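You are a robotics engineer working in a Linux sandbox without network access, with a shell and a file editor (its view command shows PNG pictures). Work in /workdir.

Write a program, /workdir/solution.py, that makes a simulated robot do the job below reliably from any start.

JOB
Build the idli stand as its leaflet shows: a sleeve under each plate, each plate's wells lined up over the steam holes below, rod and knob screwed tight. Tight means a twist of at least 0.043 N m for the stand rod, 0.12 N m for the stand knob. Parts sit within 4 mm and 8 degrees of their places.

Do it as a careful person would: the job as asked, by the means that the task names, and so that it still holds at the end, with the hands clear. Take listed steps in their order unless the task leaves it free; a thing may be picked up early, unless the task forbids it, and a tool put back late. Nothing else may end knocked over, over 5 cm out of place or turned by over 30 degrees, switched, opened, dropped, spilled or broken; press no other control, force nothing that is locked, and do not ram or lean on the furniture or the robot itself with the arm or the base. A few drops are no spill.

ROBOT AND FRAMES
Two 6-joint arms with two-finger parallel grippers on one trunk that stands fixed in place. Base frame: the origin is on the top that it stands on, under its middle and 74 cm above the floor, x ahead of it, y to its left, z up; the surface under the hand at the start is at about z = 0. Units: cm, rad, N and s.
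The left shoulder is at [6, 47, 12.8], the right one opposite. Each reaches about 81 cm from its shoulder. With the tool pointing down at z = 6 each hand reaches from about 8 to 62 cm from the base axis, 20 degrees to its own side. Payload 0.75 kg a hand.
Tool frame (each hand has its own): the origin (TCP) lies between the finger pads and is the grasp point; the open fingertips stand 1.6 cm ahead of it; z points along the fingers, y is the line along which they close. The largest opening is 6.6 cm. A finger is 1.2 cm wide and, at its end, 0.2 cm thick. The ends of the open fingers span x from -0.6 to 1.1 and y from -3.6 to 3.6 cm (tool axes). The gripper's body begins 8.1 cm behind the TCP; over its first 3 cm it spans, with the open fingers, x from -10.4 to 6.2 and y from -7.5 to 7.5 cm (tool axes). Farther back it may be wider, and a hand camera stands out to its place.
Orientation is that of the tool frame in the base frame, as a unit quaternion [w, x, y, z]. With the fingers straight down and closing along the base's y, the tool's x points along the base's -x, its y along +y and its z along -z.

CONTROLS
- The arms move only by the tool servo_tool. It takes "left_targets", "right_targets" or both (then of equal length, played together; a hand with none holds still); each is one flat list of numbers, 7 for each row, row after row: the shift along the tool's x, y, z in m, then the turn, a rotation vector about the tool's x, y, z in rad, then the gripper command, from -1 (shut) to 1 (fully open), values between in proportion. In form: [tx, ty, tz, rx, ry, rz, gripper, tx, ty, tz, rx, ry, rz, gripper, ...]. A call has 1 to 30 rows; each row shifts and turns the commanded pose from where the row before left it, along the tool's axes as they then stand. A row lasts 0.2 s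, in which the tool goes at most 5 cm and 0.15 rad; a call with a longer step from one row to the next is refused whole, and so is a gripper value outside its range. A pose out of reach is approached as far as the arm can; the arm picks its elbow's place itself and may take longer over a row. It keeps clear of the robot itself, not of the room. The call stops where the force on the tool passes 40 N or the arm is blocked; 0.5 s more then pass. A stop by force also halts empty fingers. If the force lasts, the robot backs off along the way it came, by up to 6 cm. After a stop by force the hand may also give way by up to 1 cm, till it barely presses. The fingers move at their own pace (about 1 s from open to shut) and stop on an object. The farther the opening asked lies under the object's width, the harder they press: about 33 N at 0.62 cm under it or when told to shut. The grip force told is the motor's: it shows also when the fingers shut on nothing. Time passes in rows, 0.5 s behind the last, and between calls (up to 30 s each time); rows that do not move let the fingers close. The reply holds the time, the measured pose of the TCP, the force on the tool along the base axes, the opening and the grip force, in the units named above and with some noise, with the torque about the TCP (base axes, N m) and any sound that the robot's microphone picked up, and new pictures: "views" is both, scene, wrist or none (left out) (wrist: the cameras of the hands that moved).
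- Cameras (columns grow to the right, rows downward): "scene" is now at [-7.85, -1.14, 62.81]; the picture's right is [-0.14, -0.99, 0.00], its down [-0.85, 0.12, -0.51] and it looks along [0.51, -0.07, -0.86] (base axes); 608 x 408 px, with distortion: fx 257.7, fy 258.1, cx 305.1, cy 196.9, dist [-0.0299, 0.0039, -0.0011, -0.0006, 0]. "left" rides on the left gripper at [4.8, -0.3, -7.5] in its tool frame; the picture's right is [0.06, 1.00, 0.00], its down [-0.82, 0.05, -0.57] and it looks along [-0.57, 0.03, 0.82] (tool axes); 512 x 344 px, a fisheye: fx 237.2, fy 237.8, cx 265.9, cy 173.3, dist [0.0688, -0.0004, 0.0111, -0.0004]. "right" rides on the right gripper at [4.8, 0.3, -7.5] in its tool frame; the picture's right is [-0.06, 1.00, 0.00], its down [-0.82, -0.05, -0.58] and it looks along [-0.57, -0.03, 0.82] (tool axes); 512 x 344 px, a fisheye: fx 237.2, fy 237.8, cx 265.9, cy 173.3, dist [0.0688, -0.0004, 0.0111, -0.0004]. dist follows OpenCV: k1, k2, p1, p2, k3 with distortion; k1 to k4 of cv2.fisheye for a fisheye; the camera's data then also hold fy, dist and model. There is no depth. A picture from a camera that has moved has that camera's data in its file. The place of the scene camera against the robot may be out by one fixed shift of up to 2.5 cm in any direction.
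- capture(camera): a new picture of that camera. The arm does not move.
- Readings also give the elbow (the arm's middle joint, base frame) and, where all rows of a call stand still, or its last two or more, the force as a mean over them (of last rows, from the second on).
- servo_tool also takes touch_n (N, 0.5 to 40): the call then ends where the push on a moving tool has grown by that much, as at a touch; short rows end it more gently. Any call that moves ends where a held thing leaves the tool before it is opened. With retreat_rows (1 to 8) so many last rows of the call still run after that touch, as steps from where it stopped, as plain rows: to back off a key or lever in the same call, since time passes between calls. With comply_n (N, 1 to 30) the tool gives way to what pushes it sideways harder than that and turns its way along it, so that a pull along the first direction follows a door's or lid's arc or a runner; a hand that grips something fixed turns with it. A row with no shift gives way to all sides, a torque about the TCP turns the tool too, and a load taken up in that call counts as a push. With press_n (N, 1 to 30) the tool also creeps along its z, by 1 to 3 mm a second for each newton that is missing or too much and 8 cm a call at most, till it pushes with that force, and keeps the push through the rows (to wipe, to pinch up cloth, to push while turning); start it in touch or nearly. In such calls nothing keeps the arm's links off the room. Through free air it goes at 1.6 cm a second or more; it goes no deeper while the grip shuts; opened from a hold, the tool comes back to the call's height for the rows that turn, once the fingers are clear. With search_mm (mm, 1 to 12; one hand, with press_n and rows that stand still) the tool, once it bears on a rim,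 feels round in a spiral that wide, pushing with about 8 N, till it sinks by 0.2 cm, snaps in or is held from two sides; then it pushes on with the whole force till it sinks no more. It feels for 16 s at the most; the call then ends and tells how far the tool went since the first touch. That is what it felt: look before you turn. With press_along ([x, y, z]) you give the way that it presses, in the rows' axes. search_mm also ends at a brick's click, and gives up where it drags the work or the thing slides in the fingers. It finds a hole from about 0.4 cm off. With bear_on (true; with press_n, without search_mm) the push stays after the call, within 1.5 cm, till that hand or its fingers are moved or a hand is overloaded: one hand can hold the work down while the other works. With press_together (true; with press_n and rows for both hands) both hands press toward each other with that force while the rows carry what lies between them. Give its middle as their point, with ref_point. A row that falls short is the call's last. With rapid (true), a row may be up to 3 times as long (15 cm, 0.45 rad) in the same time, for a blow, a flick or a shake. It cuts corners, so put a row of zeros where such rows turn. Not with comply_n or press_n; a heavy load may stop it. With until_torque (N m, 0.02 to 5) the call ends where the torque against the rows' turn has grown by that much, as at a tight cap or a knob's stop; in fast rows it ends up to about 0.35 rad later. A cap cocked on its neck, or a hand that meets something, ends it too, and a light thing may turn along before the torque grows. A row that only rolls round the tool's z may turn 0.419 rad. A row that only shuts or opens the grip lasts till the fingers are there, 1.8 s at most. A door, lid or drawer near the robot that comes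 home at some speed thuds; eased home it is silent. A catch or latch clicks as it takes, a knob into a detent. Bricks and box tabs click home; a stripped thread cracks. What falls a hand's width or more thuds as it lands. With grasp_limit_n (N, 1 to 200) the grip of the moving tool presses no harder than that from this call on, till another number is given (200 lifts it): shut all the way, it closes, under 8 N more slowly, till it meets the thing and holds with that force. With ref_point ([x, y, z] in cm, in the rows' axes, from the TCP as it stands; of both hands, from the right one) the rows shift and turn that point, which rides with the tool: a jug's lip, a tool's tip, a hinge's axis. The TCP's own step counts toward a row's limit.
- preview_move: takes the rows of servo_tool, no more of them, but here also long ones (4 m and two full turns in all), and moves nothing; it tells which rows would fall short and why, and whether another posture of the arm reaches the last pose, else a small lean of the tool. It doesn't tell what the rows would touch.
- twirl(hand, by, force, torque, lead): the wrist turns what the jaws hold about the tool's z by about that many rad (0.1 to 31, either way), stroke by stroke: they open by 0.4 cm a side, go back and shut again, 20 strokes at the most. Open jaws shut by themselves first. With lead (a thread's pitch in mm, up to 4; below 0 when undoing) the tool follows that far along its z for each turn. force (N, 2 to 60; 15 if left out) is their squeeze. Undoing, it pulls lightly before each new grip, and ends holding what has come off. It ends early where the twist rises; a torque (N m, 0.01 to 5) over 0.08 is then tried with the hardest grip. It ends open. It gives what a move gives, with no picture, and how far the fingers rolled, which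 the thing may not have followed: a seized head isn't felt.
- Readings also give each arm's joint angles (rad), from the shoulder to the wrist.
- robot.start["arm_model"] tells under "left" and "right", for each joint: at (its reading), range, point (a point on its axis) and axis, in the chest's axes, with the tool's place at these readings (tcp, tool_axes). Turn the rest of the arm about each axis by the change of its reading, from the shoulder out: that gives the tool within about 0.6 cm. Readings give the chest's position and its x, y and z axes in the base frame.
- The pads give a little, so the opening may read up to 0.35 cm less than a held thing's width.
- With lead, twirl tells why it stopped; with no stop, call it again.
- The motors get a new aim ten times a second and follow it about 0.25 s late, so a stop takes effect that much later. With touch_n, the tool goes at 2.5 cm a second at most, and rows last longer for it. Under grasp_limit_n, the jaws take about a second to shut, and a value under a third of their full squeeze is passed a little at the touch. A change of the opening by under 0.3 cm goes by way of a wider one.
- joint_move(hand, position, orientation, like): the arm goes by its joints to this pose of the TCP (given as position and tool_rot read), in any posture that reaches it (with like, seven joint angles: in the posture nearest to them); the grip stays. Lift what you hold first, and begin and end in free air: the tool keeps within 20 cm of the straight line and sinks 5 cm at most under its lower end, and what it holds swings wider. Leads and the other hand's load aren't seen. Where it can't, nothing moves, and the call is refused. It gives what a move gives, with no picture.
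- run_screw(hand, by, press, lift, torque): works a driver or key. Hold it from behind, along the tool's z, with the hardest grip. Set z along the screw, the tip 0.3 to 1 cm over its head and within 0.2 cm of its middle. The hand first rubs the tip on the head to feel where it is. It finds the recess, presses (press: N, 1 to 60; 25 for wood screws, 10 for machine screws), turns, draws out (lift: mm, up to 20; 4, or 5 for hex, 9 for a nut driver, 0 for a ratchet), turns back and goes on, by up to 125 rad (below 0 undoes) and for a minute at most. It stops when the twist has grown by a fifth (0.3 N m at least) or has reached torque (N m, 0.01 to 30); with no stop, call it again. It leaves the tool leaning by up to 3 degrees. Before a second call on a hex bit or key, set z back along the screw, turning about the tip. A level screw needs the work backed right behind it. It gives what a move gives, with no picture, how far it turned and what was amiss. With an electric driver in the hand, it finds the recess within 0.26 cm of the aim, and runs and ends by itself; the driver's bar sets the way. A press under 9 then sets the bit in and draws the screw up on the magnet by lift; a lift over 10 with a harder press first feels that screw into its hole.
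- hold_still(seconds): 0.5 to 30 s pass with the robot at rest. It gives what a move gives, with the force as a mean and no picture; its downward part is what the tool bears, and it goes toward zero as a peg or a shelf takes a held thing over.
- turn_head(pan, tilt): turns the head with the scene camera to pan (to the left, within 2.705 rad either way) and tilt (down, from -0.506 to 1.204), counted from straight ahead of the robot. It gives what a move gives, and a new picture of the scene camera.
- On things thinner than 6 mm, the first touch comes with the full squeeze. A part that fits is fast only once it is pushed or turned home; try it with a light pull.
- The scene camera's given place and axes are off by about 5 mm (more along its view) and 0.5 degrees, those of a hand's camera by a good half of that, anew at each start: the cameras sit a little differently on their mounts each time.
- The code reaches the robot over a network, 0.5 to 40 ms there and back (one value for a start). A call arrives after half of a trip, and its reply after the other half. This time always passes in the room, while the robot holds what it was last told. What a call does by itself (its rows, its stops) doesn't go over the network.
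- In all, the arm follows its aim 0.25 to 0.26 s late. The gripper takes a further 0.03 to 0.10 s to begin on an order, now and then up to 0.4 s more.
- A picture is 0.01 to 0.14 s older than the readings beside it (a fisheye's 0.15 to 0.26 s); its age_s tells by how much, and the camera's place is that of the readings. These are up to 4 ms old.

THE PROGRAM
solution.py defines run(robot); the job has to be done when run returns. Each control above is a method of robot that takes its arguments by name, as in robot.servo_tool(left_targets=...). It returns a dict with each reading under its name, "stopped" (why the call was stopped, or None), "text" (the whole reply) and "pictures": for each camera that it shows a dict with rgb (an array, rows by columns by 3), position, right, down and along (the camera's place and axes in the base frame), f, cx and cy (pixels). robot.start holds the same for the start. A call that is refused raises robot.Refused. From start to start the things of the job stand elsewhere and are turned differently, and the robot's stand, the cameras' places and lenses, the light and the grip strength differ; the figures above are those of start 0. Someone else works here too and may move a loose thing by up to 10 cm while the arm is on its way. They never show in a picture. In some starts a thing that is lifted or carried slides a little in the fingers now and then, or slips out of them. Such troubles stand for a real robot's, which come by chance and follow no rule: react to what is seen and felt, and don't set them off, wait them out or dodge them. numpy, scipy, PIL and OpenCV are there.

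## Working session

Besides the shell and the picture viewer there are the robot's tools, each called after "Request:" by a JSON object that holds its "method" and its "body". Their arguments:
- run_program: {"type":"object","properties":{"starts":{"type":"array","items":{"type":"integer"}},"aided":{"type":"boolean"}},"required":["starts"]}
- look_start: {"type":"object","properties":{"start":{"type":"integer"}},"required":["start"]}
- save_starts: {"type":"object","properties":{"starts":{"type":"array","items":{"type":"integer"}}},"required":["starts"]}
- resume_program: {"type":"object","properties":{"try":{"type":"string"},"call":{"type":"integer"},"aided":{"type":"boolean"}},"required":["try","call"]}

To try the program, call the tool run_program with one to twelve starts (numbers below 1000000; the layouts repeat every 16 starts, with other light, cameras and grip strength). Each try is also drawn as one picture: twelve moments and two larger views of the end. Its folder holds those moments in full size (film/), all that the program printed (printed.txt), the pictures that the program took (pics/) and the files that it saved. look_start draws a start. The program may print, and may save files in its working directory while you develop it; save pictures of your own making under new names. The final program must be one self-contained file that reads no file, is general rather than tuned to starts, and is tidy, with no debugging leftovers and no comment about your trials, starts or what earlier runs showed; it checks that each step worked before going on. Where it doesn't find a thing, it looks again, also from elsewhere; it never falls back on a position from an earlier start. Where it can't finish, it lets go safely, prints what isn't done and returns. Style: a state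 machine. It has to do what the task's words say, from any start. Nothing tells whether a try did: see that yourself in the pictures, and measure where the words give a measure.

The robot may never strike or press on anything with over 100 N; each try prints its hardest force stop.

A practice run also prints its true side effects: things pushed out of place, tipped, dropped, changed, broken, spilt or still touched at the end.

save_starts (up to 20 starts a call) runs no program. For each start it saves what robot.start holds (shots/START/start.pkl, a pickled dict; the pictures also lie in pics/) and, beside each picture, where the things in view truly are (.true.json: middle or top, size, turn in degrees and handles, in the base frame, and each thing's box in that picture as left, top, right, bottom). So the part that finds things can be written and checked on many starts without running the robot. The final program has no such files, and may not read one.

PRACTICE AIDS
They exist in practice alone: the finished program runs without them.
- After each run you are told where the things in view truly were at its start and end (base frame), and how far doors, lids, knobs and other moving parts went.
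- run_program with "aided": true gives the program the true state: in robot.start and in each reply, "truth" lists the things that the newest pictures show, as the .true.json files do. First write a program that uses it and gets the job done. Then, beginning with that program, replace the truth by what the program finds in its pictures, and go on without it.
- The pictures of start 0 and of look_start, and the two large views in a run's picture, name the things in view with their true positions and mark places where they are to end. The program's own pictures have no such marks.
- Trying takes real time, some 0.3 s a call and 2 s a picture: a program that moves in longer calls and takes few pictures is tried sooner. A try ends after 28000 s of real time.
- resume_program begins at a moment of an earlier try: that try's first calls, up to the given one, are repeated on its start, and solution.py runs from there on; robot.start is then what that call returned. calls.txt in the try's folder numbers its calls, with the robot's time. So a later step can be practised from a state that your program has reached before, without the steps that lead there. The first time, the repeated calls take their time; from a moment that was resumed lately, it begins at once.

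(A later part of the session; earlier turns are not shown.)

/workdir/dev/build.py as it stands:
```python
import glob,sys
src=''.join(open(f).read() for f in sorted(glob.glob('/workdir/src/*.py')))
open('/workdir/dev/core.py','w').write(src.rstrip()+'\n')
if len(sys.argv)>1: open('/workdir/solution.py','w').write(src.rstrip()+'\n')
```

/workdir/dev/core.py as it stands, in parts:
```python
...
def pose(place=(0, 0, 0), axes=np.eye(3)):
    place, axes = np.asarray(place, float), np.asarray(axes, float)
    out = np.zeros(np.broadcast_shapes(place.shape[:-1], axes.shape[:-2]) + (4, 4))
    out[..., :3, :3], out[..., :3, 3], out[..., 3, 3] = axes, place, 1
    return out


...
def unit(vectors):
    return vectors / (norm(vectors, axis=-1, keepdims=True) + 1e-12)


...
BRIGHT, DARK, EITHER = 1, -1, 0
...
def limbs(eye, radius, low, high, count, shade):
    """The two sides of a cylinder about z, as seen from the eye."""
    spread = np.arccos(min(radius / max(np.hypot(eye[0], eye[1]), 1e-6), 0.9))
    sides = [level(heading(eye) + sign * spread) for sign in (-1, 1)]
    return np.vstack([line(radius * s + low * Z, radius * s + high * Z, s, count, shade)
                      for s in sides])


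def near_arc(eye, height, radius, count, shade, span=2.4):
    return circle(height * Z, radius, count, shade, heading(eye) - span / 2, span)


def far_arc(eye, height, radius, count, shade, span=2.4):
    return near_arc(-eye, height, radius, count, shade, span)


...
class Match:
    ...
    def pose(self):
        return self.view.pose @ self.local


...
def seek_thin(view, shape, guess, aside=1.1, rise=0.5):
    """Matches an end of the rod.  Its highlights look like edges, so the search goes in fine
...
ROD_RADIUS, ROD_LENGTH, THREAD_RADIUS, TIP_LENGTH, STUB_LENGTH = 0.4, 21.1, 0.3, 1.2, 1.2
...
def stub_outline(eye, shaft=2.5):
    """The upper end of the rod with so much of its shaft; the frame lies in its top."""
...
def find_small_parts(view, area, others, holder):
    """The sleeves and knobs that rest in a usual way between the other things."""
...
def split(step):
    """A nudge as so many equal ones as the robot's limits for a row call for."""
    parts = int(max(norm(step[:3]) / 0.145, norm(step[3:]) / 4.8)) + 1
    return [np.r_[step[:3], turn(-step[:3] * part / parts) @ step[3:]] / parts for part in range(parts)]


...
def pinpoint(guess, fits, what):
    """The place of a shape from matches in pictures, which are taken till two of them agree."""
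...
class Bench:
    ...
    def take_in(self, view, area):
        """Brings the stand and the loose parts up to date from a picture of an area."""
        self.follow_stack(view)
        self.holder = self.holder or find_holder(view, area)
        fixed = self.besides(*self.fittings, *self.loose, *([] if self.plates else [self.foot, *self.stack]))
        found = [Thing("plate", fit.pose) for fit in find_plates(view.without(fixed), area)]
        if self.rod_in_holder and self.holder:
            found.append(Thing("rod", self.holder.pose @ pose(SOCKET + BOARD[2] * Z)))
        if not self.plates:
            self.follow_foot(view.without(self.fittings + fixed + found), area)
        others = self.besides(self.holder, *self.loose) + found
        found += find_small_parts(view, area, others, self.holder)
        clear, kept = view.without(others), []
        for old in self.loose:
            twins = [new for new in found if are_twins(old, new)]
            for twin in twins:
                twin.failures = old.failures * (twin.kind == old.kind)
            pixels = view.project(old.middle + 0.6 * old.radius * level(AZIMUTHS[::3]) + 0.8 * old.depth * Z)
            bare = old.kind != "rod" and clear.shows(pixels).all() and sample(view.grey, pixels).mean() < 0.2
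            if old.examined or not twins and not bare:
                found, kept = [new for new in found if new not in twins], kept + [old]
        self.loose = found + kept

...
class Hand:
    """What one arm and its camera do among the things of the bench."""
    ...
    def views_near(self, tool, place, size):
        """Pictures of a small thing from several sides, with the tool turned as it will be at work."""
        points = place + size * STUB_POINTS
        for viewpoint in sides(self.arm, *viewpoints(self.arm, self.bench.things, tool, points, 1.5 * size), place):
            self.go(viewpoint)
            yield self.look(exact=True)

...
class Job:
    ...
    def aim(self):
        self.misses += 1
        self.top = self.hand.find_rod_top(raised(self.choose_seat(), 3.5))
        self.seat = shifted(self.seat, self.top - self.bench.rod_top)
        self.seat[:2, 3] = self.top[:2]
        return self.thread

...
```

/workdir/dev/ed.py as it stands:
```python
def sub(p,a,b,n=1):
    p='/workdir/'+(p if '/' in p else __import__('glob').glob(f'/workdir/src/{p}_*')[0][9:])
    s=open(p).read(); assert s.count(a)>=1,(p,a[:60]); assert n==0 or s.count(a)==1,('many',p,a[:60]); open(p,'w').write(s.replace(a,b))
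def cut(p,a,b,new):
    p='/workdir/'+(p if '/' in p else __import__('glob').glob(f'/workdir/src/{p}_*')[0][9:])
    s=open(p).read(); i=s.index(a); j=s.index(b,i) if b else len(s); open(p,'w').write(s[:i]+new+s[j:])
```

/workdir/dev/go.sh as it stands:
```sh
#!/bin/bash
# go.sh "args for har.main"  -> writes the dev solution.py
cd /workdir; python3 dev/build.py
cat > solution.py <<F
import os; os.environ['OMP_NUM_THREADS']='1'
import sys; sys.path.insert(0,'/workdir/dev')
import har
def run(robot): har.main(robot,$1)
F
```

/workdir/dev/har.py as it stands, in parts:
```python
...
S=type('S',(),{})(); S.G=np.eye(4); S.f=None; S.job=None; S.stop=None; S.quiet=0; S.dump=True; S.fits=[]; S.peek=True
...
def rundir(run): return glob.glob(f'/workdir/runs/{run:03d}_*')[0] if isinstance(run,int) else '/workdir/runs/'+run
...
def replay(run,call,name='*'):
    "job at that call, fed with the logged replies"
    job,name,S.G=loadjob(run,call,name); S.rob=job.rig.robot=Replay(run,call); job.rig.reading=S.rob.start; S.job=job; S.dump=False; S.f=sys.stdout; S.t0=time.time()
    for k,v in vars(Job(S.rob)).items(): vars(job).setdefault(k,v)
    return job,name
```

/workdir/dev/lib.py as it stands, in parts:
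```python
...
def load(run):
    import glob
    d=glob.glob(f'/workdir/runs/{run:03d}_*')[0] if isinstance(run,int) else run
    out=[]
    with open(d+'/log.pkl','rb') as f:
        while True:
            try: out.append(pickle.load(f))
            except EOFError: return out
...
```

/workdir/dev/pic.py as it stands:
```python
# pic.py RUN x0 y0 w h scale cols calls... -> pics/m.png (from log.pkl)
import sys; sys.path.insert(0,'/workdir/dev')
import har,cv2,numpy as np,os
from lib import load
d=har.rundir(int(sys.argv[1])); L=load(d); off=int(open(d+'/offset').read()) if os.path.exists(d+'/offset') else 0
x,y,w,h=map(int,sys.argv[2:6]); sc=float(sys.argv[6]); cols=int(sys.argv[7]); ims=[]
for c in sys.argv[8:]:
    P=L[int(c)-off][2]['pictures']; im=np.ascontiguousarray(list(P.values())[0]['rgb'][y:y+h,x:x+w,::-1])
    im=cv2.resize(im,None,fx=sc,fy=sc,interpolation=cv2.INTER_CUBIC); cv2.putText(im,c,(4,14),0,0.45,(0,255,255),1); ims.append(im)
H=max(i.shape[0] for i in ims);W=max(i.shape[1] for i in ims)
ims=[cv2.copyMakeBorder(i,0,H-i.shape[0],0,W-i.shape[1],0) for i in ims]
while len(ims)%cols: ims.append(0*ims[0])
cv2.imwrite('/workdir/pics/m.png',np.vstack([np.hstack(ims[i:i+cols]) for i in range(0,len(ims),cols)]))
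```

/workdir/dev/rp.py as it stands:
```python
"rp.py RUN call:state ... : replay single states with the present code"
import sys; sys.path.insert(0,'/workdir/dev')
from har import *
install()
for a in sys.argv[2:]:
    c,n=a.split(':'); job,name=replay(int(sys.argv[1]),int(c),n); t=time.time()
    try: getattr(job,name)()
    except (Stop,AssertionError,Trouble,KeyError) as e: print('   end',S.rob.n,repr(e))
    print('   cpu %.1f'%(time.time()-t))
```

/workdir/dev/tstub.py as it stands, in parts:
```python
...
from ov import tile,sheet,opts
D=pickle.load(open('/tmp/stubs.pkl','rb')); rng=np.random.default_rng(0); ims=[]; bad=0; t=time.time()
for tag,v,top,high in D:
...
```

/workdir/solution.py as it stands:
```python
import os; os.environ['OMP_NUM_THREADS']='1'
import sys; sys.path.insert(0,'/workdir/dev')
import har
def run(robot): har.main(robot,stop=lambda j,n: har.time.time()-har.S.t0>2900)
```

```bash
cd /workdir && cat > /tmp/e.py <<'F'
import sys; sys.path.insert(0,'/workdir/dev')
from ed import *
sub('70','''        found += find_small_parts(view, area, others, self.holder)
''','''        if self.stack and self.stack[-1].small:     # no small part is wanted next
            found += [part for part in self.loose if part.small]
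        else:
            found += find_small_parts(view, area, others, self.holder)
''')
F
python3 /tmp/e.py && python3 dev/build.py; sed -n '/^def pinpoint/,/^def /p;/^def sides/,/^def /p' dev/core.py | head -50; grep -h "intersect\|pinpoint\|== aim" runs/038*/trace.txt | cut -c1-90 | sed -n 8,70p
```

```text
def sides(arm, tools, cost, point):
    """Up to four tool poses that look at a point from different sides, the best two first."""
    rays = unit(carry(tools, arm.model.mount[:3, 3]) - point)
    narrow = 5 / np.sqrt(np.maximum(1 - (rays @ rays.T) ** 2, 1e-9))
    total = cost[:, None] + cost + narrow
    if not (total < 100).any():
        raise Trouble("there is no way to look from two sides")
    order = sorted(np.unravel_index(total.argmin(), total.shape),
                   key=lambda index: sweep(arm.joints, arm.model.joints_for(tools[index])))
    for _ in range(2):
        price = cost + narrow[order].max(0)
        order += [price.argmin()] if price.min() < 100 else []
    return tools[order]


def intersect(guess, *fits):
def pinpoint(guess, fits, what):
    """The place of a shape from matches in pictures, which are taken till two of them agree."""
    good = []
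    for count, fit in enumerate(itertools.islice(fits, 4)):
        if fit.quality > 0.45 and fit.shown > 0.5:
            place, miss = min((intersect(guess, earlier, fit) for earlier in good),
                              key=lambda crossing: crossing[1], default=(guess, np.inf))
            if miss < 0.03 + 0.05 * count:
                return place
            good.append(fit)
        elif count and not good:
            break
    raise Trouble(f"{what} is not where it was")


# --------------------------------------------------------------------------- what lies where

# The parts in the order in which they go on the foot, and the heights at which they come to rest.
ORDER = ["rod"] + ["sleeve", "plate"] * 6 + ["knob"]
SEATS = [1.2] + [low + 3.1 * storey for storey in range(6) for low in (BOSS_TOP, 3.4)] + [21.2]
SCREWED_IN = 0.6             # how far rod and knob sink as they are screwed tight


def are_twins(one, other):
 160     pinpoint the top of the rod [ 20.35 -10.06  21.93] 
 173 == aim n=1 left t=305 real=571
 179     intersect [ 20.46 -10.    21.75] miss 0.00 moved [0.11 0.06 0.05] 
 179     pinpoint the top of the rod [ 20.46 -10.    21.75] 
 206 == aim n=2 left t=348 real=664
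 212     intersect [ 20.49 -10.05  21.71] miss 0.01 moved [ 0.03 -0.06  0.01] 
 212     pinpoint the top of the rod [ 20.49 -10.05  21.71] 
 244 == aim n=3 right t=412 real=804
 249     intersect [20.23 -9.9  21.82] miss 0.01 moved [-0.26  0.15  0.12] 
 249     pinpoint the top of the rod [20.23 -9.9  21.82] 
 273 == aim n=4 right t=454 real=898
 278     intersect [20.47 -9.96 21.81] miss 0.00 moved [ 0.24 -0.06  0.11] 
 278     pinpoint the top of the rod [20.47 -9.96 21.81] 
 303 == aim n=5 left t=498 real=989
 308     intersect [ 20.46 -10.06  21.74] miss 0.01 moved [-0.   -0.1   0.04] 
 308     pinpoint the top of the rod [ 20.46 -10.06  21.74] 
 333 == aim n=6 left t=537 real=1082
 338     intersect [20.46 -9.94 21.55] miss 0.11 moved [-0.    0.12 -0.15] 
 340     intersect [ 20.45 -10.03  21.46] miss 0.09 moved [-0.01  0.03 -0.24] 
 340     intersect [20.42 -9.91 21.72] miss 0.01 moved [-0.05  0.14  0.02] 
 340     pinpoint the top of the rod [20.42 -9.91 21.72] 
 365 == aim n=7 right t=582 real=1200
 371     intersect [20.42 -9.88 21.88] miss 0.01 moved [0.   0.03 0.18] 
 371     pinpoint the top of the rod [20.42 -9.88 21.88] 
 397 == aim n=8 left t=624 real=1316
 402     intersect [ 20.4  -10.19  21.71] miss 0.05 moved [-0.02 -0.31  0.01] 
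 402     pinpoint the top of the rod [ 20.4  -10.19  21.71] 
 427 == aim n=9 right t=668 real=1411
 434     intersect [ 20.43 -10.04  21.75] miss 0.03 moved [0.03 0.15 0.05] 
 434     pinpoint the top of the rod [ 20.43 -10.04  21.75] 
 469 == aim n=10 right t=725 real=1562
 474     intersect [ 20.31 -10.08  21.79] miss 0.03 moved [-0.12 -0.04  0.09] 
 474     pinpoint the top of the rod [ 20.31 -10.08  21.79] 
 499 == aim n=11 right t=773 real=1691
 507     intersect [ 20.36 -10.13  21.82] miss 0.05 moved [ 0.04 -0.05  0.12] 
 507     pinpoint the top of the rod [ 20.36 -10.13  21.82] 
 537 == aim n=12 right t=826 real=1880
 544     intersect [ 20.34 -10.15  21.76] miss 0.05 moved [-0.02 -0.02  0.06] 
 544     pinpoint the top of the rod [ 20.34 -10.15  21.76] 
 568 == aim n=13 right t=867 real=2001
 575     intersect [ 20.33 -10.14  21.8 ] miss 0.00 moved [-0.    0.01  0.1 ] 
 575     pinpoint the top of the rod [ 20.33 -10.14  21.8 ] 
 593     intersect [ 20.32 -10.22  21.41] miss 0.03 moved [-0.01 -0.08  0.21] 
 593     pinpoint the knob [ 20.32 -10.22  21.41] 
 626     intersect [ 20.38 -10.3   20.76] miss 0.03 moved [ 0.06 -0.08  0.16] 
 626     pinpoint the knob [ 20.38 -10.3   20.76] 
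```

```bash
cd /workdir && dev/go.sh "stop=lambda j,n: har.time.time()-har.S.t0>3300" && OMP_NUM_THREADS=1 timeout 100 python3 dev/rp.py 38 54:insert_rod 2>&1 | grep -v genexpr | tail -4; OMP_NUM_THREADS=1 timeout 100 python3 dev/rp.py 38 195:survey | tail -3
```

```text
  71     slide r z 19.0 miss [ 0.04  0.3  -2.69] [ 1.1 -0.2  0.1] F [-0.1, 1.2, 10.0]
  72     slide r z 20.8 miss [ 1.49  1.54 -2.44] [0.8 0.1 0.3] F [0.0, 0.4, -3.3]
   end 73 KeyError('right')
   cpu 0.3
 195 == survey n=2 left t=329 real=0
 197   loose ppppppkssssS foot [ 20.46 -10.  ] 
   cpu 0.4
```

Request:
{"method": "run_program", "body": {"starts": [19]}}

```text
start 19: the program ran to its end; ended at 946 s after 622 calls; force stops 0; side effects: none; picture: runs/039_start19/film.png
truly, at the start (base frame, cm): idli stand foot middle [12.9, -13.9, 0.9], turned -80.0 degrees; spacer sleeve middle [14.0, 2.6, 1.4], turned -107.0 degrees; idli plate middle [29.1, 8.7, 1.2], turned -85.0 degrees; spacer sleeve middle [43.6, -39.0, 1.4], turned -47.0 degrees; idli plate middle [30.6, -27.8, 1.2], turned -75.0 degrees; spacer sleeve middle [30.5, -2.1, 1.4], turned 162.0 degrees; idli plate middle [30.8, 33.7, 1.2], turned -120.0 degrees; spacer sleeve middle [35.7, -10.1, 1.4], turned -136.0 degrees; idli plate middle [24.8, -58.4, 1.2], turned 156.0 degrees; spacer sleeve middle [36.5, -5.3, 1.4], turned -80.0 degrees; idli plate middle [52.5, 29.0, 1.2], turned 74.0 degrees; spacer sleeve middle [28.8, -16.2, 1.4], turned 163.0 degrees; idli plate middle [58.3, -45.2, 1.2], turned 21.0 degrees; stand rod middle [43.5, -0.4, 11.6], turned -90.0 degrees; stand knob middle [9.7, -24.4, 1.6], turned -135.0 degrees; sleeve holder middle [43.7, -7.4, 2.0], turned -90.0 degrees
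truly, at the end (base frame, cm): idli stand foot middle [14.3, -10.2, 0.9], turned -98.0 degrees; idli plate middle [14.4, -10.3, 7.7], turned -127.0 degrees; idli plate middle [14.2, -10.1, 4.6], turned -66.0 degrees; idli plate middle [14.3, -10.1, 20.1], turned -6.0 degrees; idli plate middle [14.3, -10.1, 10.8], turned 54.0 degrees; idli plate middle [14.4, -10.2, 13.9], turned -6.0 degrees; idli plate middle [14.3, -10.3, 17.0], turned 174.0 degrees; stand rod middle [14.3, -10.2, 11.2], turned -60.0 degrees; stand knob middle [14.3, -10.2, 22.2], turned 176.0 degrees
pick: the plate is not where it was
aim: the top of the rod is not where it was
aim: the top of the rod is not where it was
aim: the top of the rod is not where it was
The idli stand is built.
calls 622 real 2158 stack 14 troubles Counter({12: 2, 6: 1, 13: 1})
```

```bash
cd /workdir; grep -c CRASH runs/039*/trace.txt; grep "peck\|below" runs/039*/trace.txt | cut -c1-120; awk '/== aim n=12/{f=1} /== thread n=13/{f=0} f' runs/039*/trace.txt | grep -v "slide\|held\|measure_" | cut -c1-130 | head -90
```

```text
0
  47     below q0.91 gap 5.74
  55     peck [-0.7  0.  -0. ] depth 0.08 foot [ 12.34 -13.81   0.  ]
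  58     below q0.90 gap 6.03
  71     peck [0.  0.1 0. ] depth 0.53 foot [ 12.35 -13.77  -0.08]
 576     below q0.82 gap 2.39
 504 == aim n=12 left t=744 real=1623
 504     seat az-135 t30 fall 0.0
 507     seek <genexpr> q0.86 s0.32 d[ 0.18 -0.2  -0.47] r[-0. -0.  0.]
 509     seek <genexpr> q0.71 s0.17 d[-1.05 -0.29 -0.35] r[-0.  0. -0.]
 509 TROUBLE the top of the rod is not where it was
 509 == recover n=12 left t=754 real=1655
 511 == survey n=12 left t=756 real=1660
 513   loose k foot [13.56 -9.99] 
 513 == choose n=12 left t=760 real=1673
 513 == aim n=12 left t=760 real=1673
 513     seat az-134 t30 fall 0.0
 515     seek <genexpr> q0.17 s0.98 d[-0.42 -0.   -0.21] r[ 0. -0.  0.]
 518     seek <genexpr> q0.42 s1.00 d[ 0.17 -0.23  0.3 ] r[-0. -0.  0.]
 518 TROUBLE the top of the rod is not where it was
 518 == recover n=12 left t=769 real=1694
 520 == survey n=12 left t=770 real=1699
 522   loose k foot [13.56 -9.99] 
 522 == choose n=12 left t=774 real=1711
 522 == aim n=12 left t=774 real=1711
 522     seat az-135 t30 fall 0.0
 524     seek <genexpr> q0.73 s0.61 d[ 0.26 -0.03 -0.35] r[-0. -0.  0.]
 527     seek <genexpr> q0.69 s1.00 d[ 0.17 -0.18  0.02] r[-0.  0. -0.]
 527     intersect [ 13.82 -10.06  21.62] miss 0.21 moved [ 0.26 -0.07 -0.08] 
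 529     seek <genexpr> q0.55 s0.88 d[ 0.22 -0.11  0.01] r[-0.  0. -0.]
 529     intersect [13.83 -9.9  21.7 ] miss 0.14 moved [0.27 0.1  0.  ] 
 529     intersect [ 13.76 -10.16  21.71] miss 0.03 moved [ 0.2  -0.16  0.01] 
 529     pinpoint the top of the rod [ 13.76 -10.16  21.71] 
 529 == thread n=12 left t=785 real=1736
 536 == lower n=12 left t=792 real=1751
 538 == release n=12 left t=794 real=1759
 540     let go
 540 == check n=13 left t=796 real=1765
 542     plates [([13.77, -10.07, 18.89], 'yaw 120.8 q0.99', '')]
 542 == survey n=13 left t=799 real=1769
 544   loose k foot [ 13.76 -10.16] 
 544 == choose n=13 left t=803 real=1776
 544 == plan n=13 left t=803 real=1776
 544    right knob [  9.28 -24.3    1.58] az135 t30 
 544 == pick n=13 right t=803 real=1776
 546     seek refit q1.00 s1.00 d[-0.17 -0.01 -0.02] r[ 0. -0.  0.]
 546     refit 1.00
 546     inspect knob [  9.11 -24.31   1.56] 
 548     seek refit q1.00 s1.00 d[0.08 0.03 0.04] r[-0.  0. -0.]
 548     refit 1.00
 548     inspect knob [  9.19 -24.27   1.6 ] 
 553 == choose n=13 right t=816 real=1796
 553 == aim n=13 right t=816 real=1796
 553     seat az90 t30 fall 0.0
 556     seek <genexpr> q0.33 s1.00 d[-0.    0.02  0.08] r[-0.  0. -0.]
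 559     seek <genexpr> q0.41 s1.00 d[-0.17  0.06  0.05] r[-0. -0.  0.]
 559 TROUBLE the top of the rod is not where it was
 559 == recover n=13 right t=826 real=1814
 561 == survey n=13 right t=828 real=1818
 564   loose  foot [ 13.76 -10.16] 
 564 == choose n=13 right t=832 real=1826
 564 == aim n=13 right t=832 real=1826
 564     seat az90 t30 fall 0.0
 566     seek <genexpr> q0.54 s1.00 d[0.01 0.01 0.24] r[ 0. -0.  0.]
 569     seek <genexpr> q0.62 s1.00 d[-0.17  0.05 -0.01] r[-0. -0.  0.]
 569     intersect [ 13.61 -10.04  21.72] miss 0.08 moved [-0.14  0.12  0.02] 
 569     pinpoint the top of the rod [ 13.61 -10.04  21.72] 
```

View /workdir/runs/039_start19/film.png

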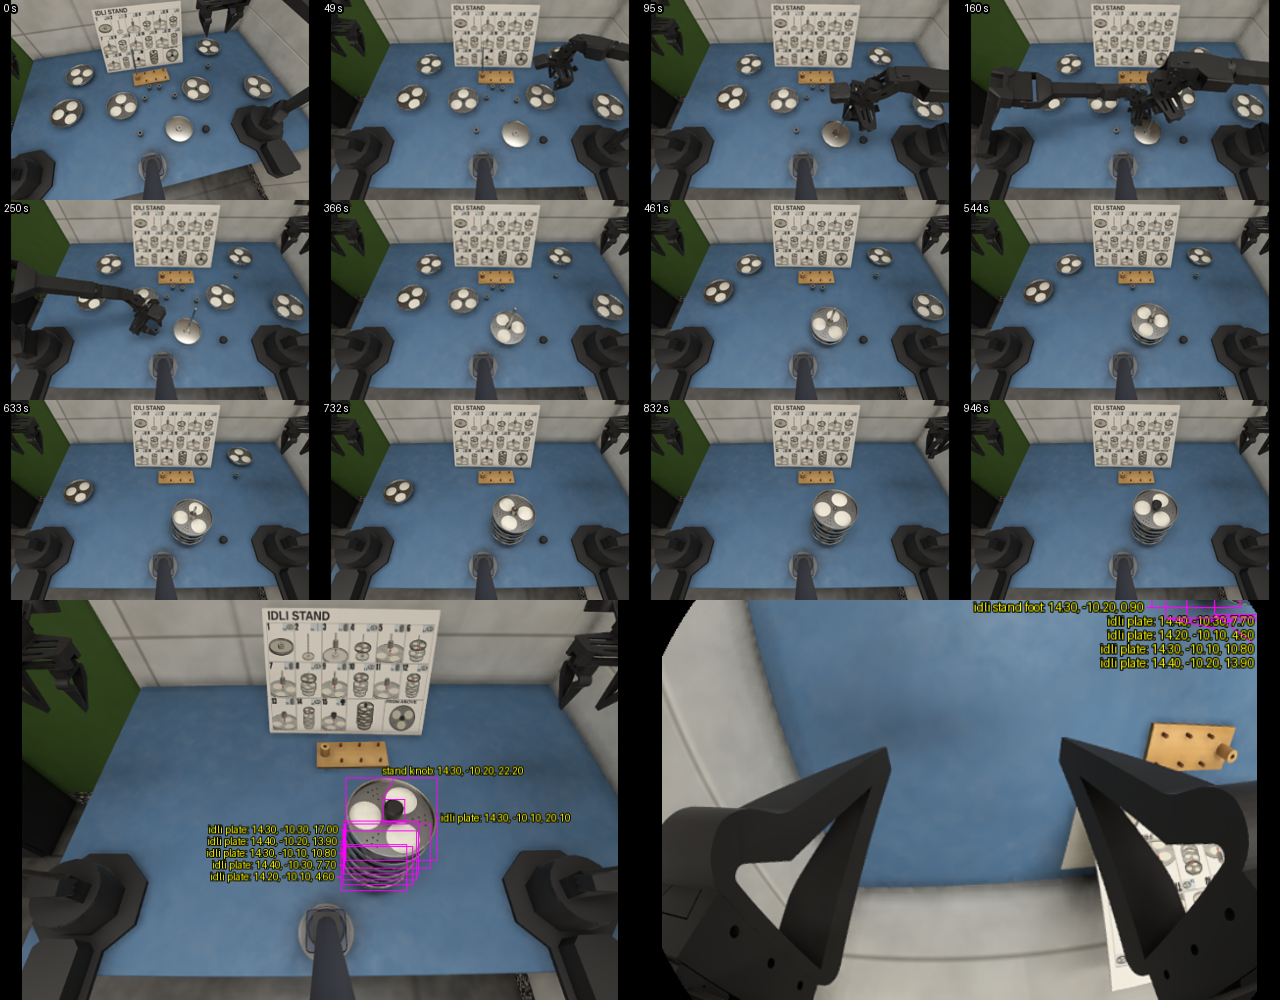

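```bash
cd /workdir && cat dev/fits.py | head -30; sed -n '/^def stub_outline/,/^def /p;/^def viewpoints/,/^def /p' dev/core.py; python3 dev/pic.py 39 0 0 512 344 0.75 4 507 509 515 518 524 527 556 559 && echo ok
```

```text
"fits.py RUN CALL STATE who [first] : replay and draw the fits"
import sys; sys.path.insert(0,'/workdir/dev')
from har import *
from ov import tile,sheet,opts
def collect(run,call,name='*'):
    job,name=replay(run,call,name); S.f=None; S.stop=lambda j,n:S.rob.n>call+int(os.environ.get('N',30))
    try: job.run(getattr(job,name))
    except (Stop,AssertionError,KeyError) as e: print('end',S.rob.n,repr(e))
    return S.fits
if __name__=='__main__':
    install(); F=collect(int(sys.argv[1]),int(sys.argv[2]),sys.argv[3]); ims=[]
    for n,who,r,shape in F:
        if who in sys.argv[4].split(','):
            o=shape(inverse(r.local)[:3,3]); P=carry(r.pose,o[:,:3]); px=r.view.project(P); half=max(30,.62*np.ptp(px,axis=0).max())
            ims.append(tile(r.view,(P.max(0)+P.min(0))/2,opts(r,shape),half,270,f'{n} {who} {r.quality:.2f}'))
    k=int(sys.argv[5]) if len(sys.argv)>5 else 0; print(len(ims)); sheet(ims[k:k+18],6)
def stub_outline(eye, shaft=2.5):
    """The upper end of the rod with so much of its shaft; the frame lies in its top."""
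    return np.vstack([far_arc(eye, -0.02, THREAD_RADIUS - 0.06, 12, EITHER),
                      near_arc(eye, -0.06, THREAD_RADIUS - 0.04, 6, EITHER, 1.8),
                      limbs(eye, THREAD_RADIUS, -0.85, -0.15, 8, EITHER),
                      near_arc(eye, -STUB_LENGTH - 0.05, ROD_RADIUS, 5 * (shaft > 0), EITHER),
                      limbs(eye, ROD_RADIUS, -STUB_LENGTH - shaft, -STUB_LENGTH - 0.1, int(4 * shaft), EITHER)])


def tip_outline(eye, shaft=10.0):
def viewpoints(arm, things, tool, points, size):
    """Poses near a tool pose, and turned much like it, from which the camera sees the points, and their costs."""
    room, steps = Room(arm, things, arm.opening if arm.load else arm.span, arm.load), np.arange(-14, 15, 2)
    moves = np.array(list(itertools.product(steps, steps, (-2, 1, 4), (0, -20, 20, -40, 40))))
    tools = pose(tool[:3, 3] + moves[:, :3], about(2, moves[:, 3] * DEG) @ tool[:3, :3])
    shown = room.sees(tools, points, size)
    tools, moves = tools[shown], moves[shown]
    rays = carry(tools, arm.model.mount[:3, 3]) - points[0]
    return tools, (room.cost(tools, 1.3) + 0.2 * norm(moves[:, :3], axis=1) + 0.06 * abs(moves[:, 3])
                   + 0.3 * norm(rays, axis=1) + 8 * np.maximum(unit(rays)[:, 2] - 0.65, 0))


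def cheapest(choices, cost, what):
ok
```

View /workdir/pics/m.png

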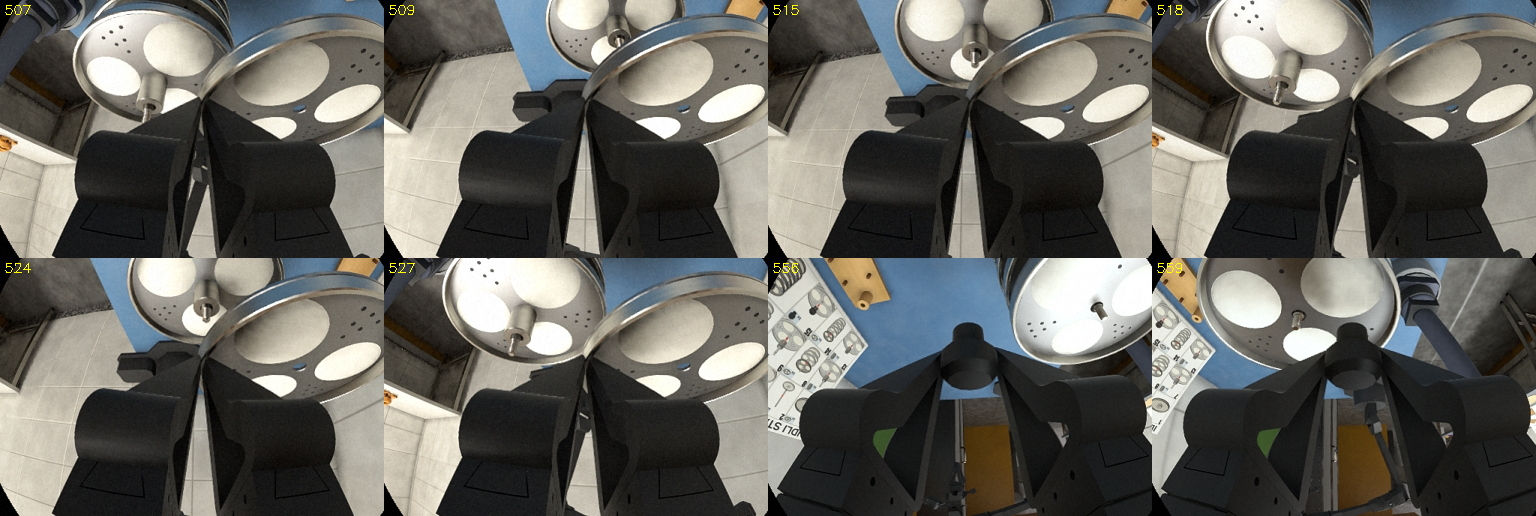

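```bash
cd /workdir && N=70 OMP_NUM_THREADS=1 python3 dev/fits.py 39 504 aim '<genexpr>' && sed -n '/^def trace/,/^def seek(/p' dev/core.py
```

```text
aim: the top of the rod is not where it was
aim: the top of the rod is not where it was
aim: the top of the rod is not where it was
end 576 Stop()
13
def trace(view, outline, frames):
    """The pixels of an outline, and their outward normals, for poses in the camera's frame."""
    axes = np.swapaxes(frames[..., :3, :3], -1, -2)
    points = outline[:, :3] @ axes + frames[..., None, :3, 3]
    pixels = view.pixels(points)
    along = view.pixels(points + 0.01 * outline[:, 3:6] @ axes) - pixels
    outward = view.pixels(points + 0.01 * outline[:, 6:9] @ axes) - pixels
    normals = unit(np.stack([along[..., 1], -along[..., 0]], -1))
    return pixels, normals * np.sign((normals * outward).sum(-1, keepdims=True))


def contrast(inside, outside, shade):
    """How strong an edge of the expected kind lies between two colours."""
    step = (inside - outside) / (0.5 * (inside + outside).mean(-1, keepdims=True) + 40)
    return np.where(shade == EITHER, norm(step, axis=-1) / np.sqrt(3),
                    shade * (step @ [0.5, 0.4, 0.1]))


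def scores(view, outline, frames, width=1.2, full=0.2):
    """For each of many poses in the base frame, how well the outline lies on edges (0 to 1)."""
    pixels, normals = trace(view, outline, inverse(view.pose) @ frames)
    strength = contrast(view.colours(pixels - width * normals),
                        view.colours(pixels + width * normals), outline[:, 9])
    shown = view.shows(pixels)
    total = (np.tanh(strength / full) * shown).sum(-1)
    return total / np.maximum(shown.sum(-1), 0.6 * len(outline))


def find_edges(view, outline, frame, reach):
    """Looks across each point of the outline for the edge, up to so many pixels away."""
    pixels, normals = trace(view, outline, frame)
    steps = np.arange(-reach - 1.25, reach + 1.26, 0.25)
    colours = view.colours(pixels[:, None] + steps[:, None] * normals[:, None])
    strength = contrast(colours[:, :-6], colours[:, 6:], outline[:, 9:])
    steps, rows = steps[3:-3], np.arange(len(outline))
    peak = (strength[:, 1:-1] > strength[:, :-2]) & (strength[:, 1:-1] >= strength[:, 2:])
    liking = np.sqrt(np.maximum(strength[:, 1:-1], 0)) * np.exp(-0.5 * (steps[1:-1] / reach) ** 2)
    best = (liking * peak).argmax(1) + 1
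    before, top, after = (strength[rows, best + i] for i in (-1, 0, 1))
    offset = steps[best] + 0.125 * np.clip((before - after) / (before - 2 * top + after - 1e-9), -1, 1)
    found = pixels + offset[:, None] * normals
    weight = np.clip((top - 0.025) / 0.08, 0, 1) * peak[rows, best - 1] * view.shows(found)
    return found, normals, weight, view.tells(pixels)


@dataclass
class Match:
    """A shape fitted to a picture."""
    view: View
    local: np.ndarray        # its pose in the camera's frame
    weight: np.ndarray       # information on a nudge of that pose
    shown: float             # share of the outline that is in sight
    quality: float           # share of that which lies on an edge

    @property
    def pose(self):
        return self.view.pose @ self.local


def match(view, shape, guess, slack, reaches=(5, 3, 2, 1.5), start=None):
    """Fits shape(eye), an outline, to the picture; slack tells how far each of its six
    coordinates may be from the guess."""
    first, frame = inverse(view.pose) @ np.array([guess, guess if start is None else start])
    prior = np.diag(np.r_[np.asarray(slack, float), 0.2] ** -2.0)
    swell = 0.0
    for reach in reaches:
        outline = shape(inverse(frame)[:3, 3])
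        found, normals, strength, shown = find_edges(view, outline, frame, reach)
        for scale in (max(reach / 2, 0.6), max(reach / 3, 0.5), max(reach / 4, 0.4)):
            points = carry(frame, outline[:, :3])
            pixels = view.pixels(points)
            miss = ((pixels - found) * normals).sum(1) + swell
            slope = np.stack([((view.pixels(points + 1e-4 * axis) - pixels) * normals).sum(1) / 1e-4
                              for axis in frame[:3, :3].T], 1)
            slope = np.hstack([np.cross(outline[:, :3], slope), slope, np.ones((len(miss), 1))])
            weight = strength / (1 + (miss / scale) ** 2) ** 2 / (2 * scale) ** 2
            information = slope.T @ (slope * weight[:, None])
            drift = np.r_[nudge_of(inverse(first) @ frame), swell]
            step = -np.linalg.solve(information + prior, slope.T @ (weight * miss) + prior @ drift)
            frame, swell = frame @ nudge(step), swell + step[6]
    tied = information[:6, 6]
    information = information[:6, :6] - np.outer(tied, tied) / (information[6, 6] + prior[6, 6])
    quality = float((strength * shown * (abs(miss) < 0.8)).sum() / max(shown.sum(), 1))
    return Match(view, frame, information, float(shown.mean()), quality)


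SCATTER = np.vstack([np.zeros(6), 2 * qmc.Halton(6, scramble=False).random(160)[1:] - 1])


def seek(view, shape, guess, slack, enough=0.7):
```

View /workdir/pics/m.png

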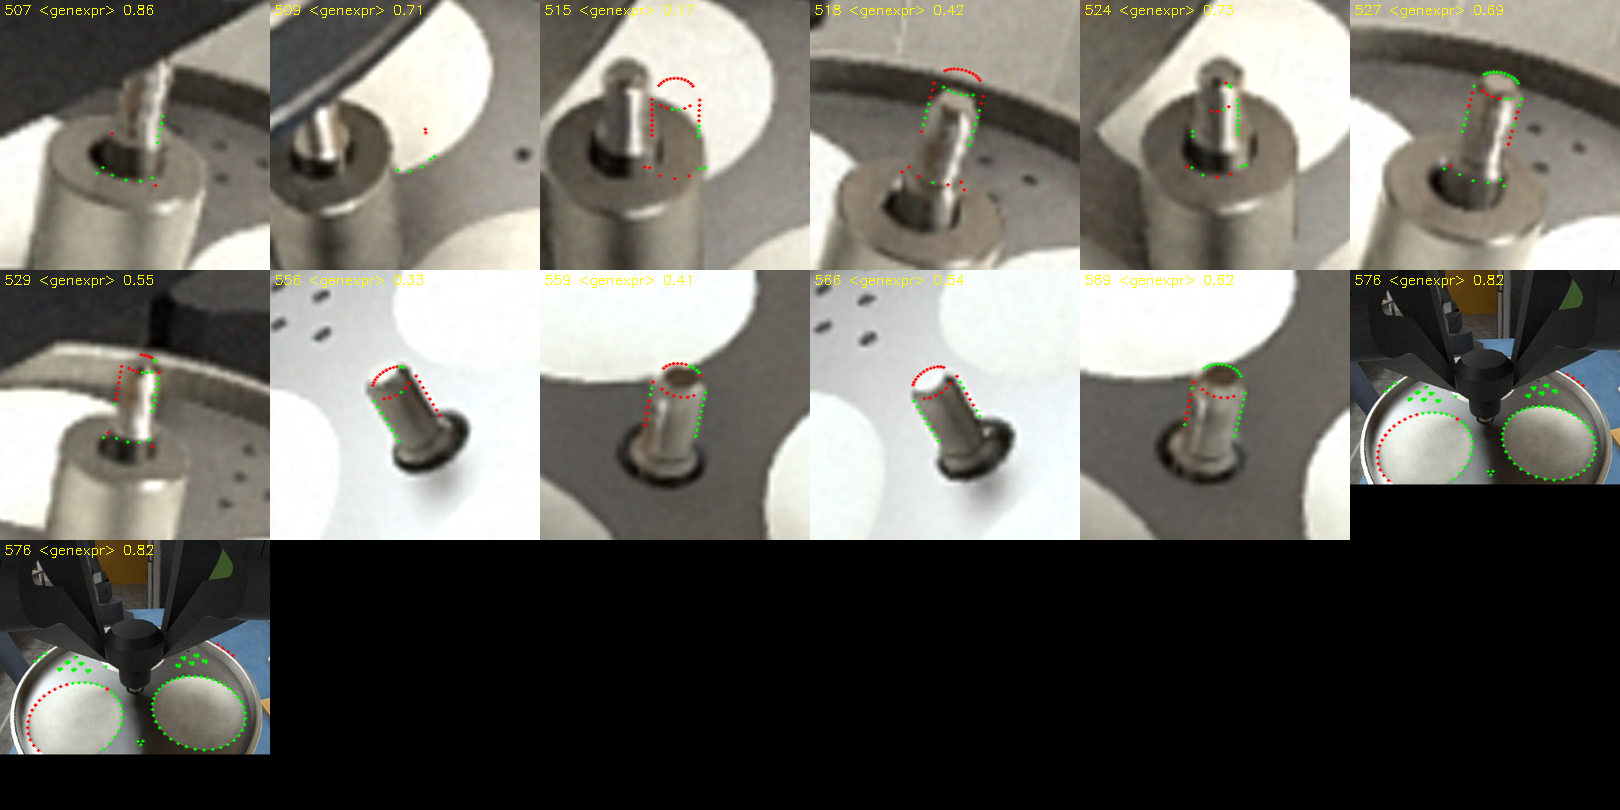

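```bash
cd /workdir && cat > dev/stubs.py <<'F'
"stubs.py RUNS: collect stub views -> /tmp/stubs.pkl"
import sys; sys.path.insert(0,'/workdir/dev')
from har import *
D=[]; cur=[]
def fs(h,tool,top,shaft=2.5):
    def gen():
        for v in h.views_near(tool,top,1):
            cur.append((S.rob.n,v,top.copy(),shaft)); yield seek_thin(v,lambda e:stub_outline(e,shaft),pose(top))
    return pinpoint(top,gen(),'top')
Hand.find_stub=fs
for run in map(int,sys.argv[1:]):
    for f in sorted(glob.glob(rundir(run)+'/job_*_aim.pkl')):
        c=int(f.split('job_')[1][:4]); job,_=replay(run,c,'aim'); S.f=None
        if len(job.bench.stack)<10 and c%3: continue
        try: job.aim()
        except Trouble: continue
        except (Stop,AssertionError,KeyError): cur.clear(); continue
        D+=[(run,len(job.bench.stack),*x,job.top.copy()) for x in cur]; cur.clear()
pickle.dump(D,open('/tmp/stubs.pkl','wb')); print(len(D))
F
cat > /tmp/t.py <<'F'
import sys; sys.path.insert(0,'/workdir/dev')
from har import *
D=pickle.load(open('/tmp/stubs.pkl','rb'))
def new(eye,shaft):
    return np.vstack([far_arc(eye, -0.02, THREAD_RADIUS - 0.06, 9, EITHER),
                      near_arc(eye, -0.06, THREAD_RADIUS - 0.04, 4, EITHER, 1.8),
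                      limbs(eye, THREAD_RADIUS, -1.0, -0.15, 9, EITHER),
                      near_arc(eye, -STUB_LENGTH - 0.05, ROD_RADIUS, 8, EITHER),
                      limbs(eye, ROD_RADIUS, -STUB_LENGTH - shaft, -STUB_LENGTH - 0.1, int(4 * shaft), EITHER)])
def new2(eye,shaft):
    return np.vstack([far_arc(eye, -0.02, THREAD_RADIUS - 0.06, 12, EITHER),
                      near_arc(eye, -0.06, THREAD_RADIUS - 0.04, 6, EITHER, 1.8),
                      limbs(eye, THREAD_RADIUS, -0.85, -0.15, 8, EITHER),
                      near_arc(eye, -STUB_LENGTH - 0.05, ROD_RADIUS, 7, EITHER),
                      limbs(eye, ROD_RADIUS, -STUB_LENGTH - shaft, -STUB_LENGTH - 0.1, int(4 * shaft), EITHER)])
for run,n,c,v,top,shaft,true in D:
    out=[]
    for sh,aside in ((stub_outline,1.1),(new2,1.1),(new,1.1)):
        f=seek_thin(v,lambda e:sh(e,shaft),pose(top),aside); ray=unit(true-v.eye); side=unit(np.cross(ray,Z)); d=f.pose[:3,3]-true
        out.append('q%.2f s%.2f %5.2f %5.2f'%(f.quality,f.shown,d@side,d@np.cross(side,ray)))
    print(run,n,c,'%.1f'%shaft,' | '.join(out))
F
OMP_NUM_THREADS=1 python3 dev/stubs.py 32 38 39 && OMP_NUM_THREADS=1 python3 /tmp/t.py
```

```text
58
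32 1 155 2.5 q0.65 s1.00  0.00  0.01 | q0.66 s1.00  0.00  0.01 | q0.68 s1.00  0.00  0.01
32 1 158 2.5 q0.45 s1.00 -0.03  0.07 | q0.61 s1.00 -0.03 -0.02 | q0.54 s1.00 -0.03 -0.02
32 1 160 2.5 q0.60 s1.00 -0.00 -0.01 | q0.59 s1.00 -0.00  0.01 | q0.65 s1.00 -0.00  0.00
32 3 218 2.5 q0.63 s1.00  0.00  0.03 | q0.62 s1.00  0.00  0.03 | q0.64 s1.00  0.00  0.03
32 3 221 2.5 q0.79 s1.00  0.00 -0.02 | q0.78 s1.00  0.00 -0.01 | q0.67 s1.00  0.00  0.03
32 4 249 2.5 q0.78 s0.97  0.00  0.00 | q0.75 s0.95  0.00  0.00 | q0.76 s0.97  0.00  0.01
32 4 252 2.5 q0.70 s1.00  0.00 -0.00 | q0.69 s1.00  0.00  0.00 | q0.74 s1.00 -0.00  0.01
32 6 315 2.5 q0.65 s1.00 -0.00  0.00 | q0.64 s1.00 -0.00  0.00 | q0.60 s1.00 -0.00  0.00
32 6 318 2.5 q0.51 s1.00  0.00 -0.00 | q0.50 s1.00  0.00 -0.00 | q0.50 s1.00 -0.00 -0.00
32 9 414 2.5 q0.65 s1.00 -0.00  0.03 | q0.62 s1.00 -0.02  0.04 | q0.55 s1.00 -0.01  0.06
32 9 417 2.5 q0.81 s1.00 -0.01 -0.03 | q0.79 s1.00 -0.01 -0.03 | q0.84 s1.00 -0.01 -0.02
32 10 447 2.5 q0.70 s0.59 -0.01 -0.06 | q0.68 s0.61 -0.01 -0.03 | q0.69 s0.66 -0.01  0.02
32 10 450 2.5 q0.75 s1.00 -0.00  0.07 | q0.74 s1.00 -0.00  0.07 | q0.76 s1.00 -0.00  0.07
32 11 479 1.8 q0.59 s1.00 -0.00 -0.00 | q0.68 s1.00  0.00  0.02 | q0.59 s1.00  0.00  0.05
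32 11 482 1.8 q0.76 s1.00 -0.00  0.01 | q0.73 s1.00 -0.00  0.01 | q0.69 s1.00  0.00  0.04
32 12 522 0.3 q0.69 s1.00  0.00 -0.01 | q0.68 s1.00 -0.00 -0.01 | q0.75 s1.00  0.00 -0.01
32 12 524 0.3 q0.69 s1.00  0.00  0.02 | q0.73 s1.00  0.00  0.02 | q0.82 s1.00  0.00  0.03
38 4 276 2.5 q0.74 s1.00  0.00  0.00 | q0.73 s1.00  0.00  0.00 | q0.73 s1.00  0.00  0.00
38 4 278 2.5 q0.48 s1.00 -0.00 -0.00 | q0.48 s1.00  0.00 -0.00 | q0.48 s1.00  0.02  0.00
38 5 305 2.5 q0.74 s1.00  0.00 -0.01 | q0.69 s1.00  0.00 -0.01 | q0.71 s1.00 -0.00 -0.00
38 5 308 2.5 q0.78 s1.00  0.00  0.01 | q0.77 s1.00  0.00  0.01 | q0.67 s1.00  0.00  0.01
38 6 335 2.5 q0.57 s0.59 -0.04 -0.24 | q0.54 s0.59 -0.04 -0.23 | q0.67 s0.58 -0.04  0.03
38 6 338 2.5 q0.66 s1.00 -0.00  0.01 | q0.64 s1.00 -0.00  0.01 | q0.62 s1.00 -0.00  0.01
38 6 340 2.5 q0.77 s1.00  0.00 -0.00 | q0.76 s1.00  0.00  0.00 | q0.73 s1.00  0.00 -0.00
38 10 472 2.5 q0.78 s0.98  0.00 -0.03 | q0.79 s0.98  0.00 -0.03 | q0.75 s0.98  0.00 -0.02
38 10 474 2.5 q0.67 s1.00  0.00  0.03 | q0.72 s1.00  0.00  0.04 | q0.63 s1.00  0.00  0.03
38 11 502 1.8 q0.60 s1.00  0.00  0.05 | q0.70 s1.00 -0.00  0.06 | q0.69 s1.00 -0.00  0.06
38 11 505 1.8 q0.39 s1.00  0.01  0.15 | q0.41 s1.00  0.01  0.15 | q0.38 s1.00  0.01  0.15
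38 11 507 1.8 q0.69 s1.00  0.00 -0.05 | q0.67 s1.00  0.01 -0.05 | q0.66 s1.00  0.00 -0.05
38 12 541 0.3 q0.66 s1.00 -0.01 -0.04 | q0.65 s1.00 -0.01 -0.04 | q0.58 s1.00  0.01  0.07
38 12 544 0.3 q0.60 s1.00 -0.01  0.05 | q0.60 s1.00 -0.01  0.05 | q0.67 s1.00 -0.01  0.05
38 13 572 0.0 q0.46 s1.00  0.00  0.00 | q0.21 s1.00 -0.00 -0.18 | q0.40 s1.00 -0.06 -0.26
38 13 575 0.0 q0.64 s1.00  0.00 -0.00 | q0.62 s1.00 -0.00  0.01 | q0.65 s1.00  0.01  0.01
39 2 177 2.5 q0.82 s1.00  0.01  0.04 | q0.80 s1.00  0.01  0.04 | q0.80 s1.00  0.01  0.03
39 2 179 2.5 q0.68 s1.00  0.03 -0.13 | q0.66 s1.00  0.03 -0.13 | q0.67 s1.00  0.03 -0.12
39 2 181 2.5 q0.87 s1.00 -0.00 -0.04 | q0.86 s1.00 -0.00 -0.04 | q0.84 s1.00 -0.00 -0.04
39 3 209 2.5 q0.63 s1.00  0.01  0.05 | q0.60 s1.00  0.01  0.05 | q0.58 s1.00  0.01  0.05
39 3 212 2.5 q0.71 s1.00  0.01 -0.05 | q0.76 s1.00  0.00 -0.05 | q0.68 s1.00  0.01 -0.02
39 5 269 2.5 q0.81 s1.00  0.00  0.00 | q0.80 s1.00  0.00  0.00 | q0.78 s1.00 -0.00  0.01
39 5 272 2.5 q0.77 s1.00 -0.00  0.00 | q0.76 s1.00 -0.00  0.00 | q0.78 s1.00 -0.00  0.01
39 10 435 2.5 q0.72 s1.00 -0.00  0.03 | q0.75 s1.00 -0.00  0.03 | q0.71 s1.00 -0.00  0.03
39 10 437 2.5 q0.65 s1.00  0.03 -0.13 | q0.64 s1.00  0.02 -0.14 | q0.60 s1.00  0.03 -0.14
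39 10 439 2.5 q0.87 s1.00  0.00 -0.03 | q0.86 s1.00  0.00 -0.03 | q0.84 s1.00  0.00 -0.03
39 11 468 1.8 q0.81 s0.96  0.00  0.03 | q0.80 s0.98 -0.00  0.03 | q0.83 s0.98 -0.00  0.02
39 11 471 1.8 q0.84 s1.00  0.06 -0.12 | q0.80 s1.00  0.06 -0.12 | q0.80 s1.00  0.06 -0.12
39 11 473 1.8 q0.33 s1.00  0.09 -0.04 | q0.41 s1.00  0.01 -0.01 | q0.39 s1.00 -0.02 -0.03
39 11 475 1.8 q0.62 s1.00 -0.00 -0.02 | q0.63 s1.00 -0.00 -0.02 | q0.72 s1.00  0.01 -0.03
39 12 507 0.3 q0.86 s0.32 -0.01 -0.42 | q0.81 s0.35 -0.02 -0.41 | q0.80 s0.46 -0.01 -0.40
39 12 509 0.3 q0.71 s0.17  1.23 -0.38 | q0.67 s0.21  1.22 -0.40 | q0.64 s0.27  1.22 -0.39
39 12 515 0.3 q0.17 s0.98  0.61 -0.28 | q0.83 s0.37 -0.10 -0.25 | q0.84 s0.44 -0.10 -0.24
39 12 518 0.3 q0.42 s1.00 -0.04  0.28 | q0.77 s1.00 -0.04  0.02 | q0.74 s1.00 -0.04  0.02
39 12 524 0.3 q0.73 s0.61 -0.06 -0.34 | q0.79 s0.56 -0.06 -0.29 | q0.81 s0.66 -0.06 -0.31
39 12 527 0.3 q0.69 s1.00  0.00  0.03 | q0.69 s1.00  0.00  0.03 | q0.64 s1.00  0.00  0.03
39 12 529 0.3 q0.55 s0.88 -0.00 -0.03 | q0.55 s0.88  0.00 -0.01 | q0.62 s0.90  0.01 -0.01
39 13 556 0.0 q0.33 s1.00  0.01 -0.05 | q0.57 s1.00  0.00 -0.03 | q0.52 s1.00  0.01 -0.03
39 13 559 0.0 q0.41 s1.00  0.00 -0.03 | q0.51 s1.00  0.00 -0.02 | q0.59 s1.00 -0.00 -0.02
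39 13 566 0.0 q0.54 s1.00  0.01  0.07 | q0.43 s1.00  0.02 -0.09 | q0.47 s1.00  0.03 -0.09
39 13 569 0.0 q0.62 s1.00  0.01 -0.08 | q0.56 s1.00  0.00 -0.05 | q0.52 s1.00  0.00 -0.02
```

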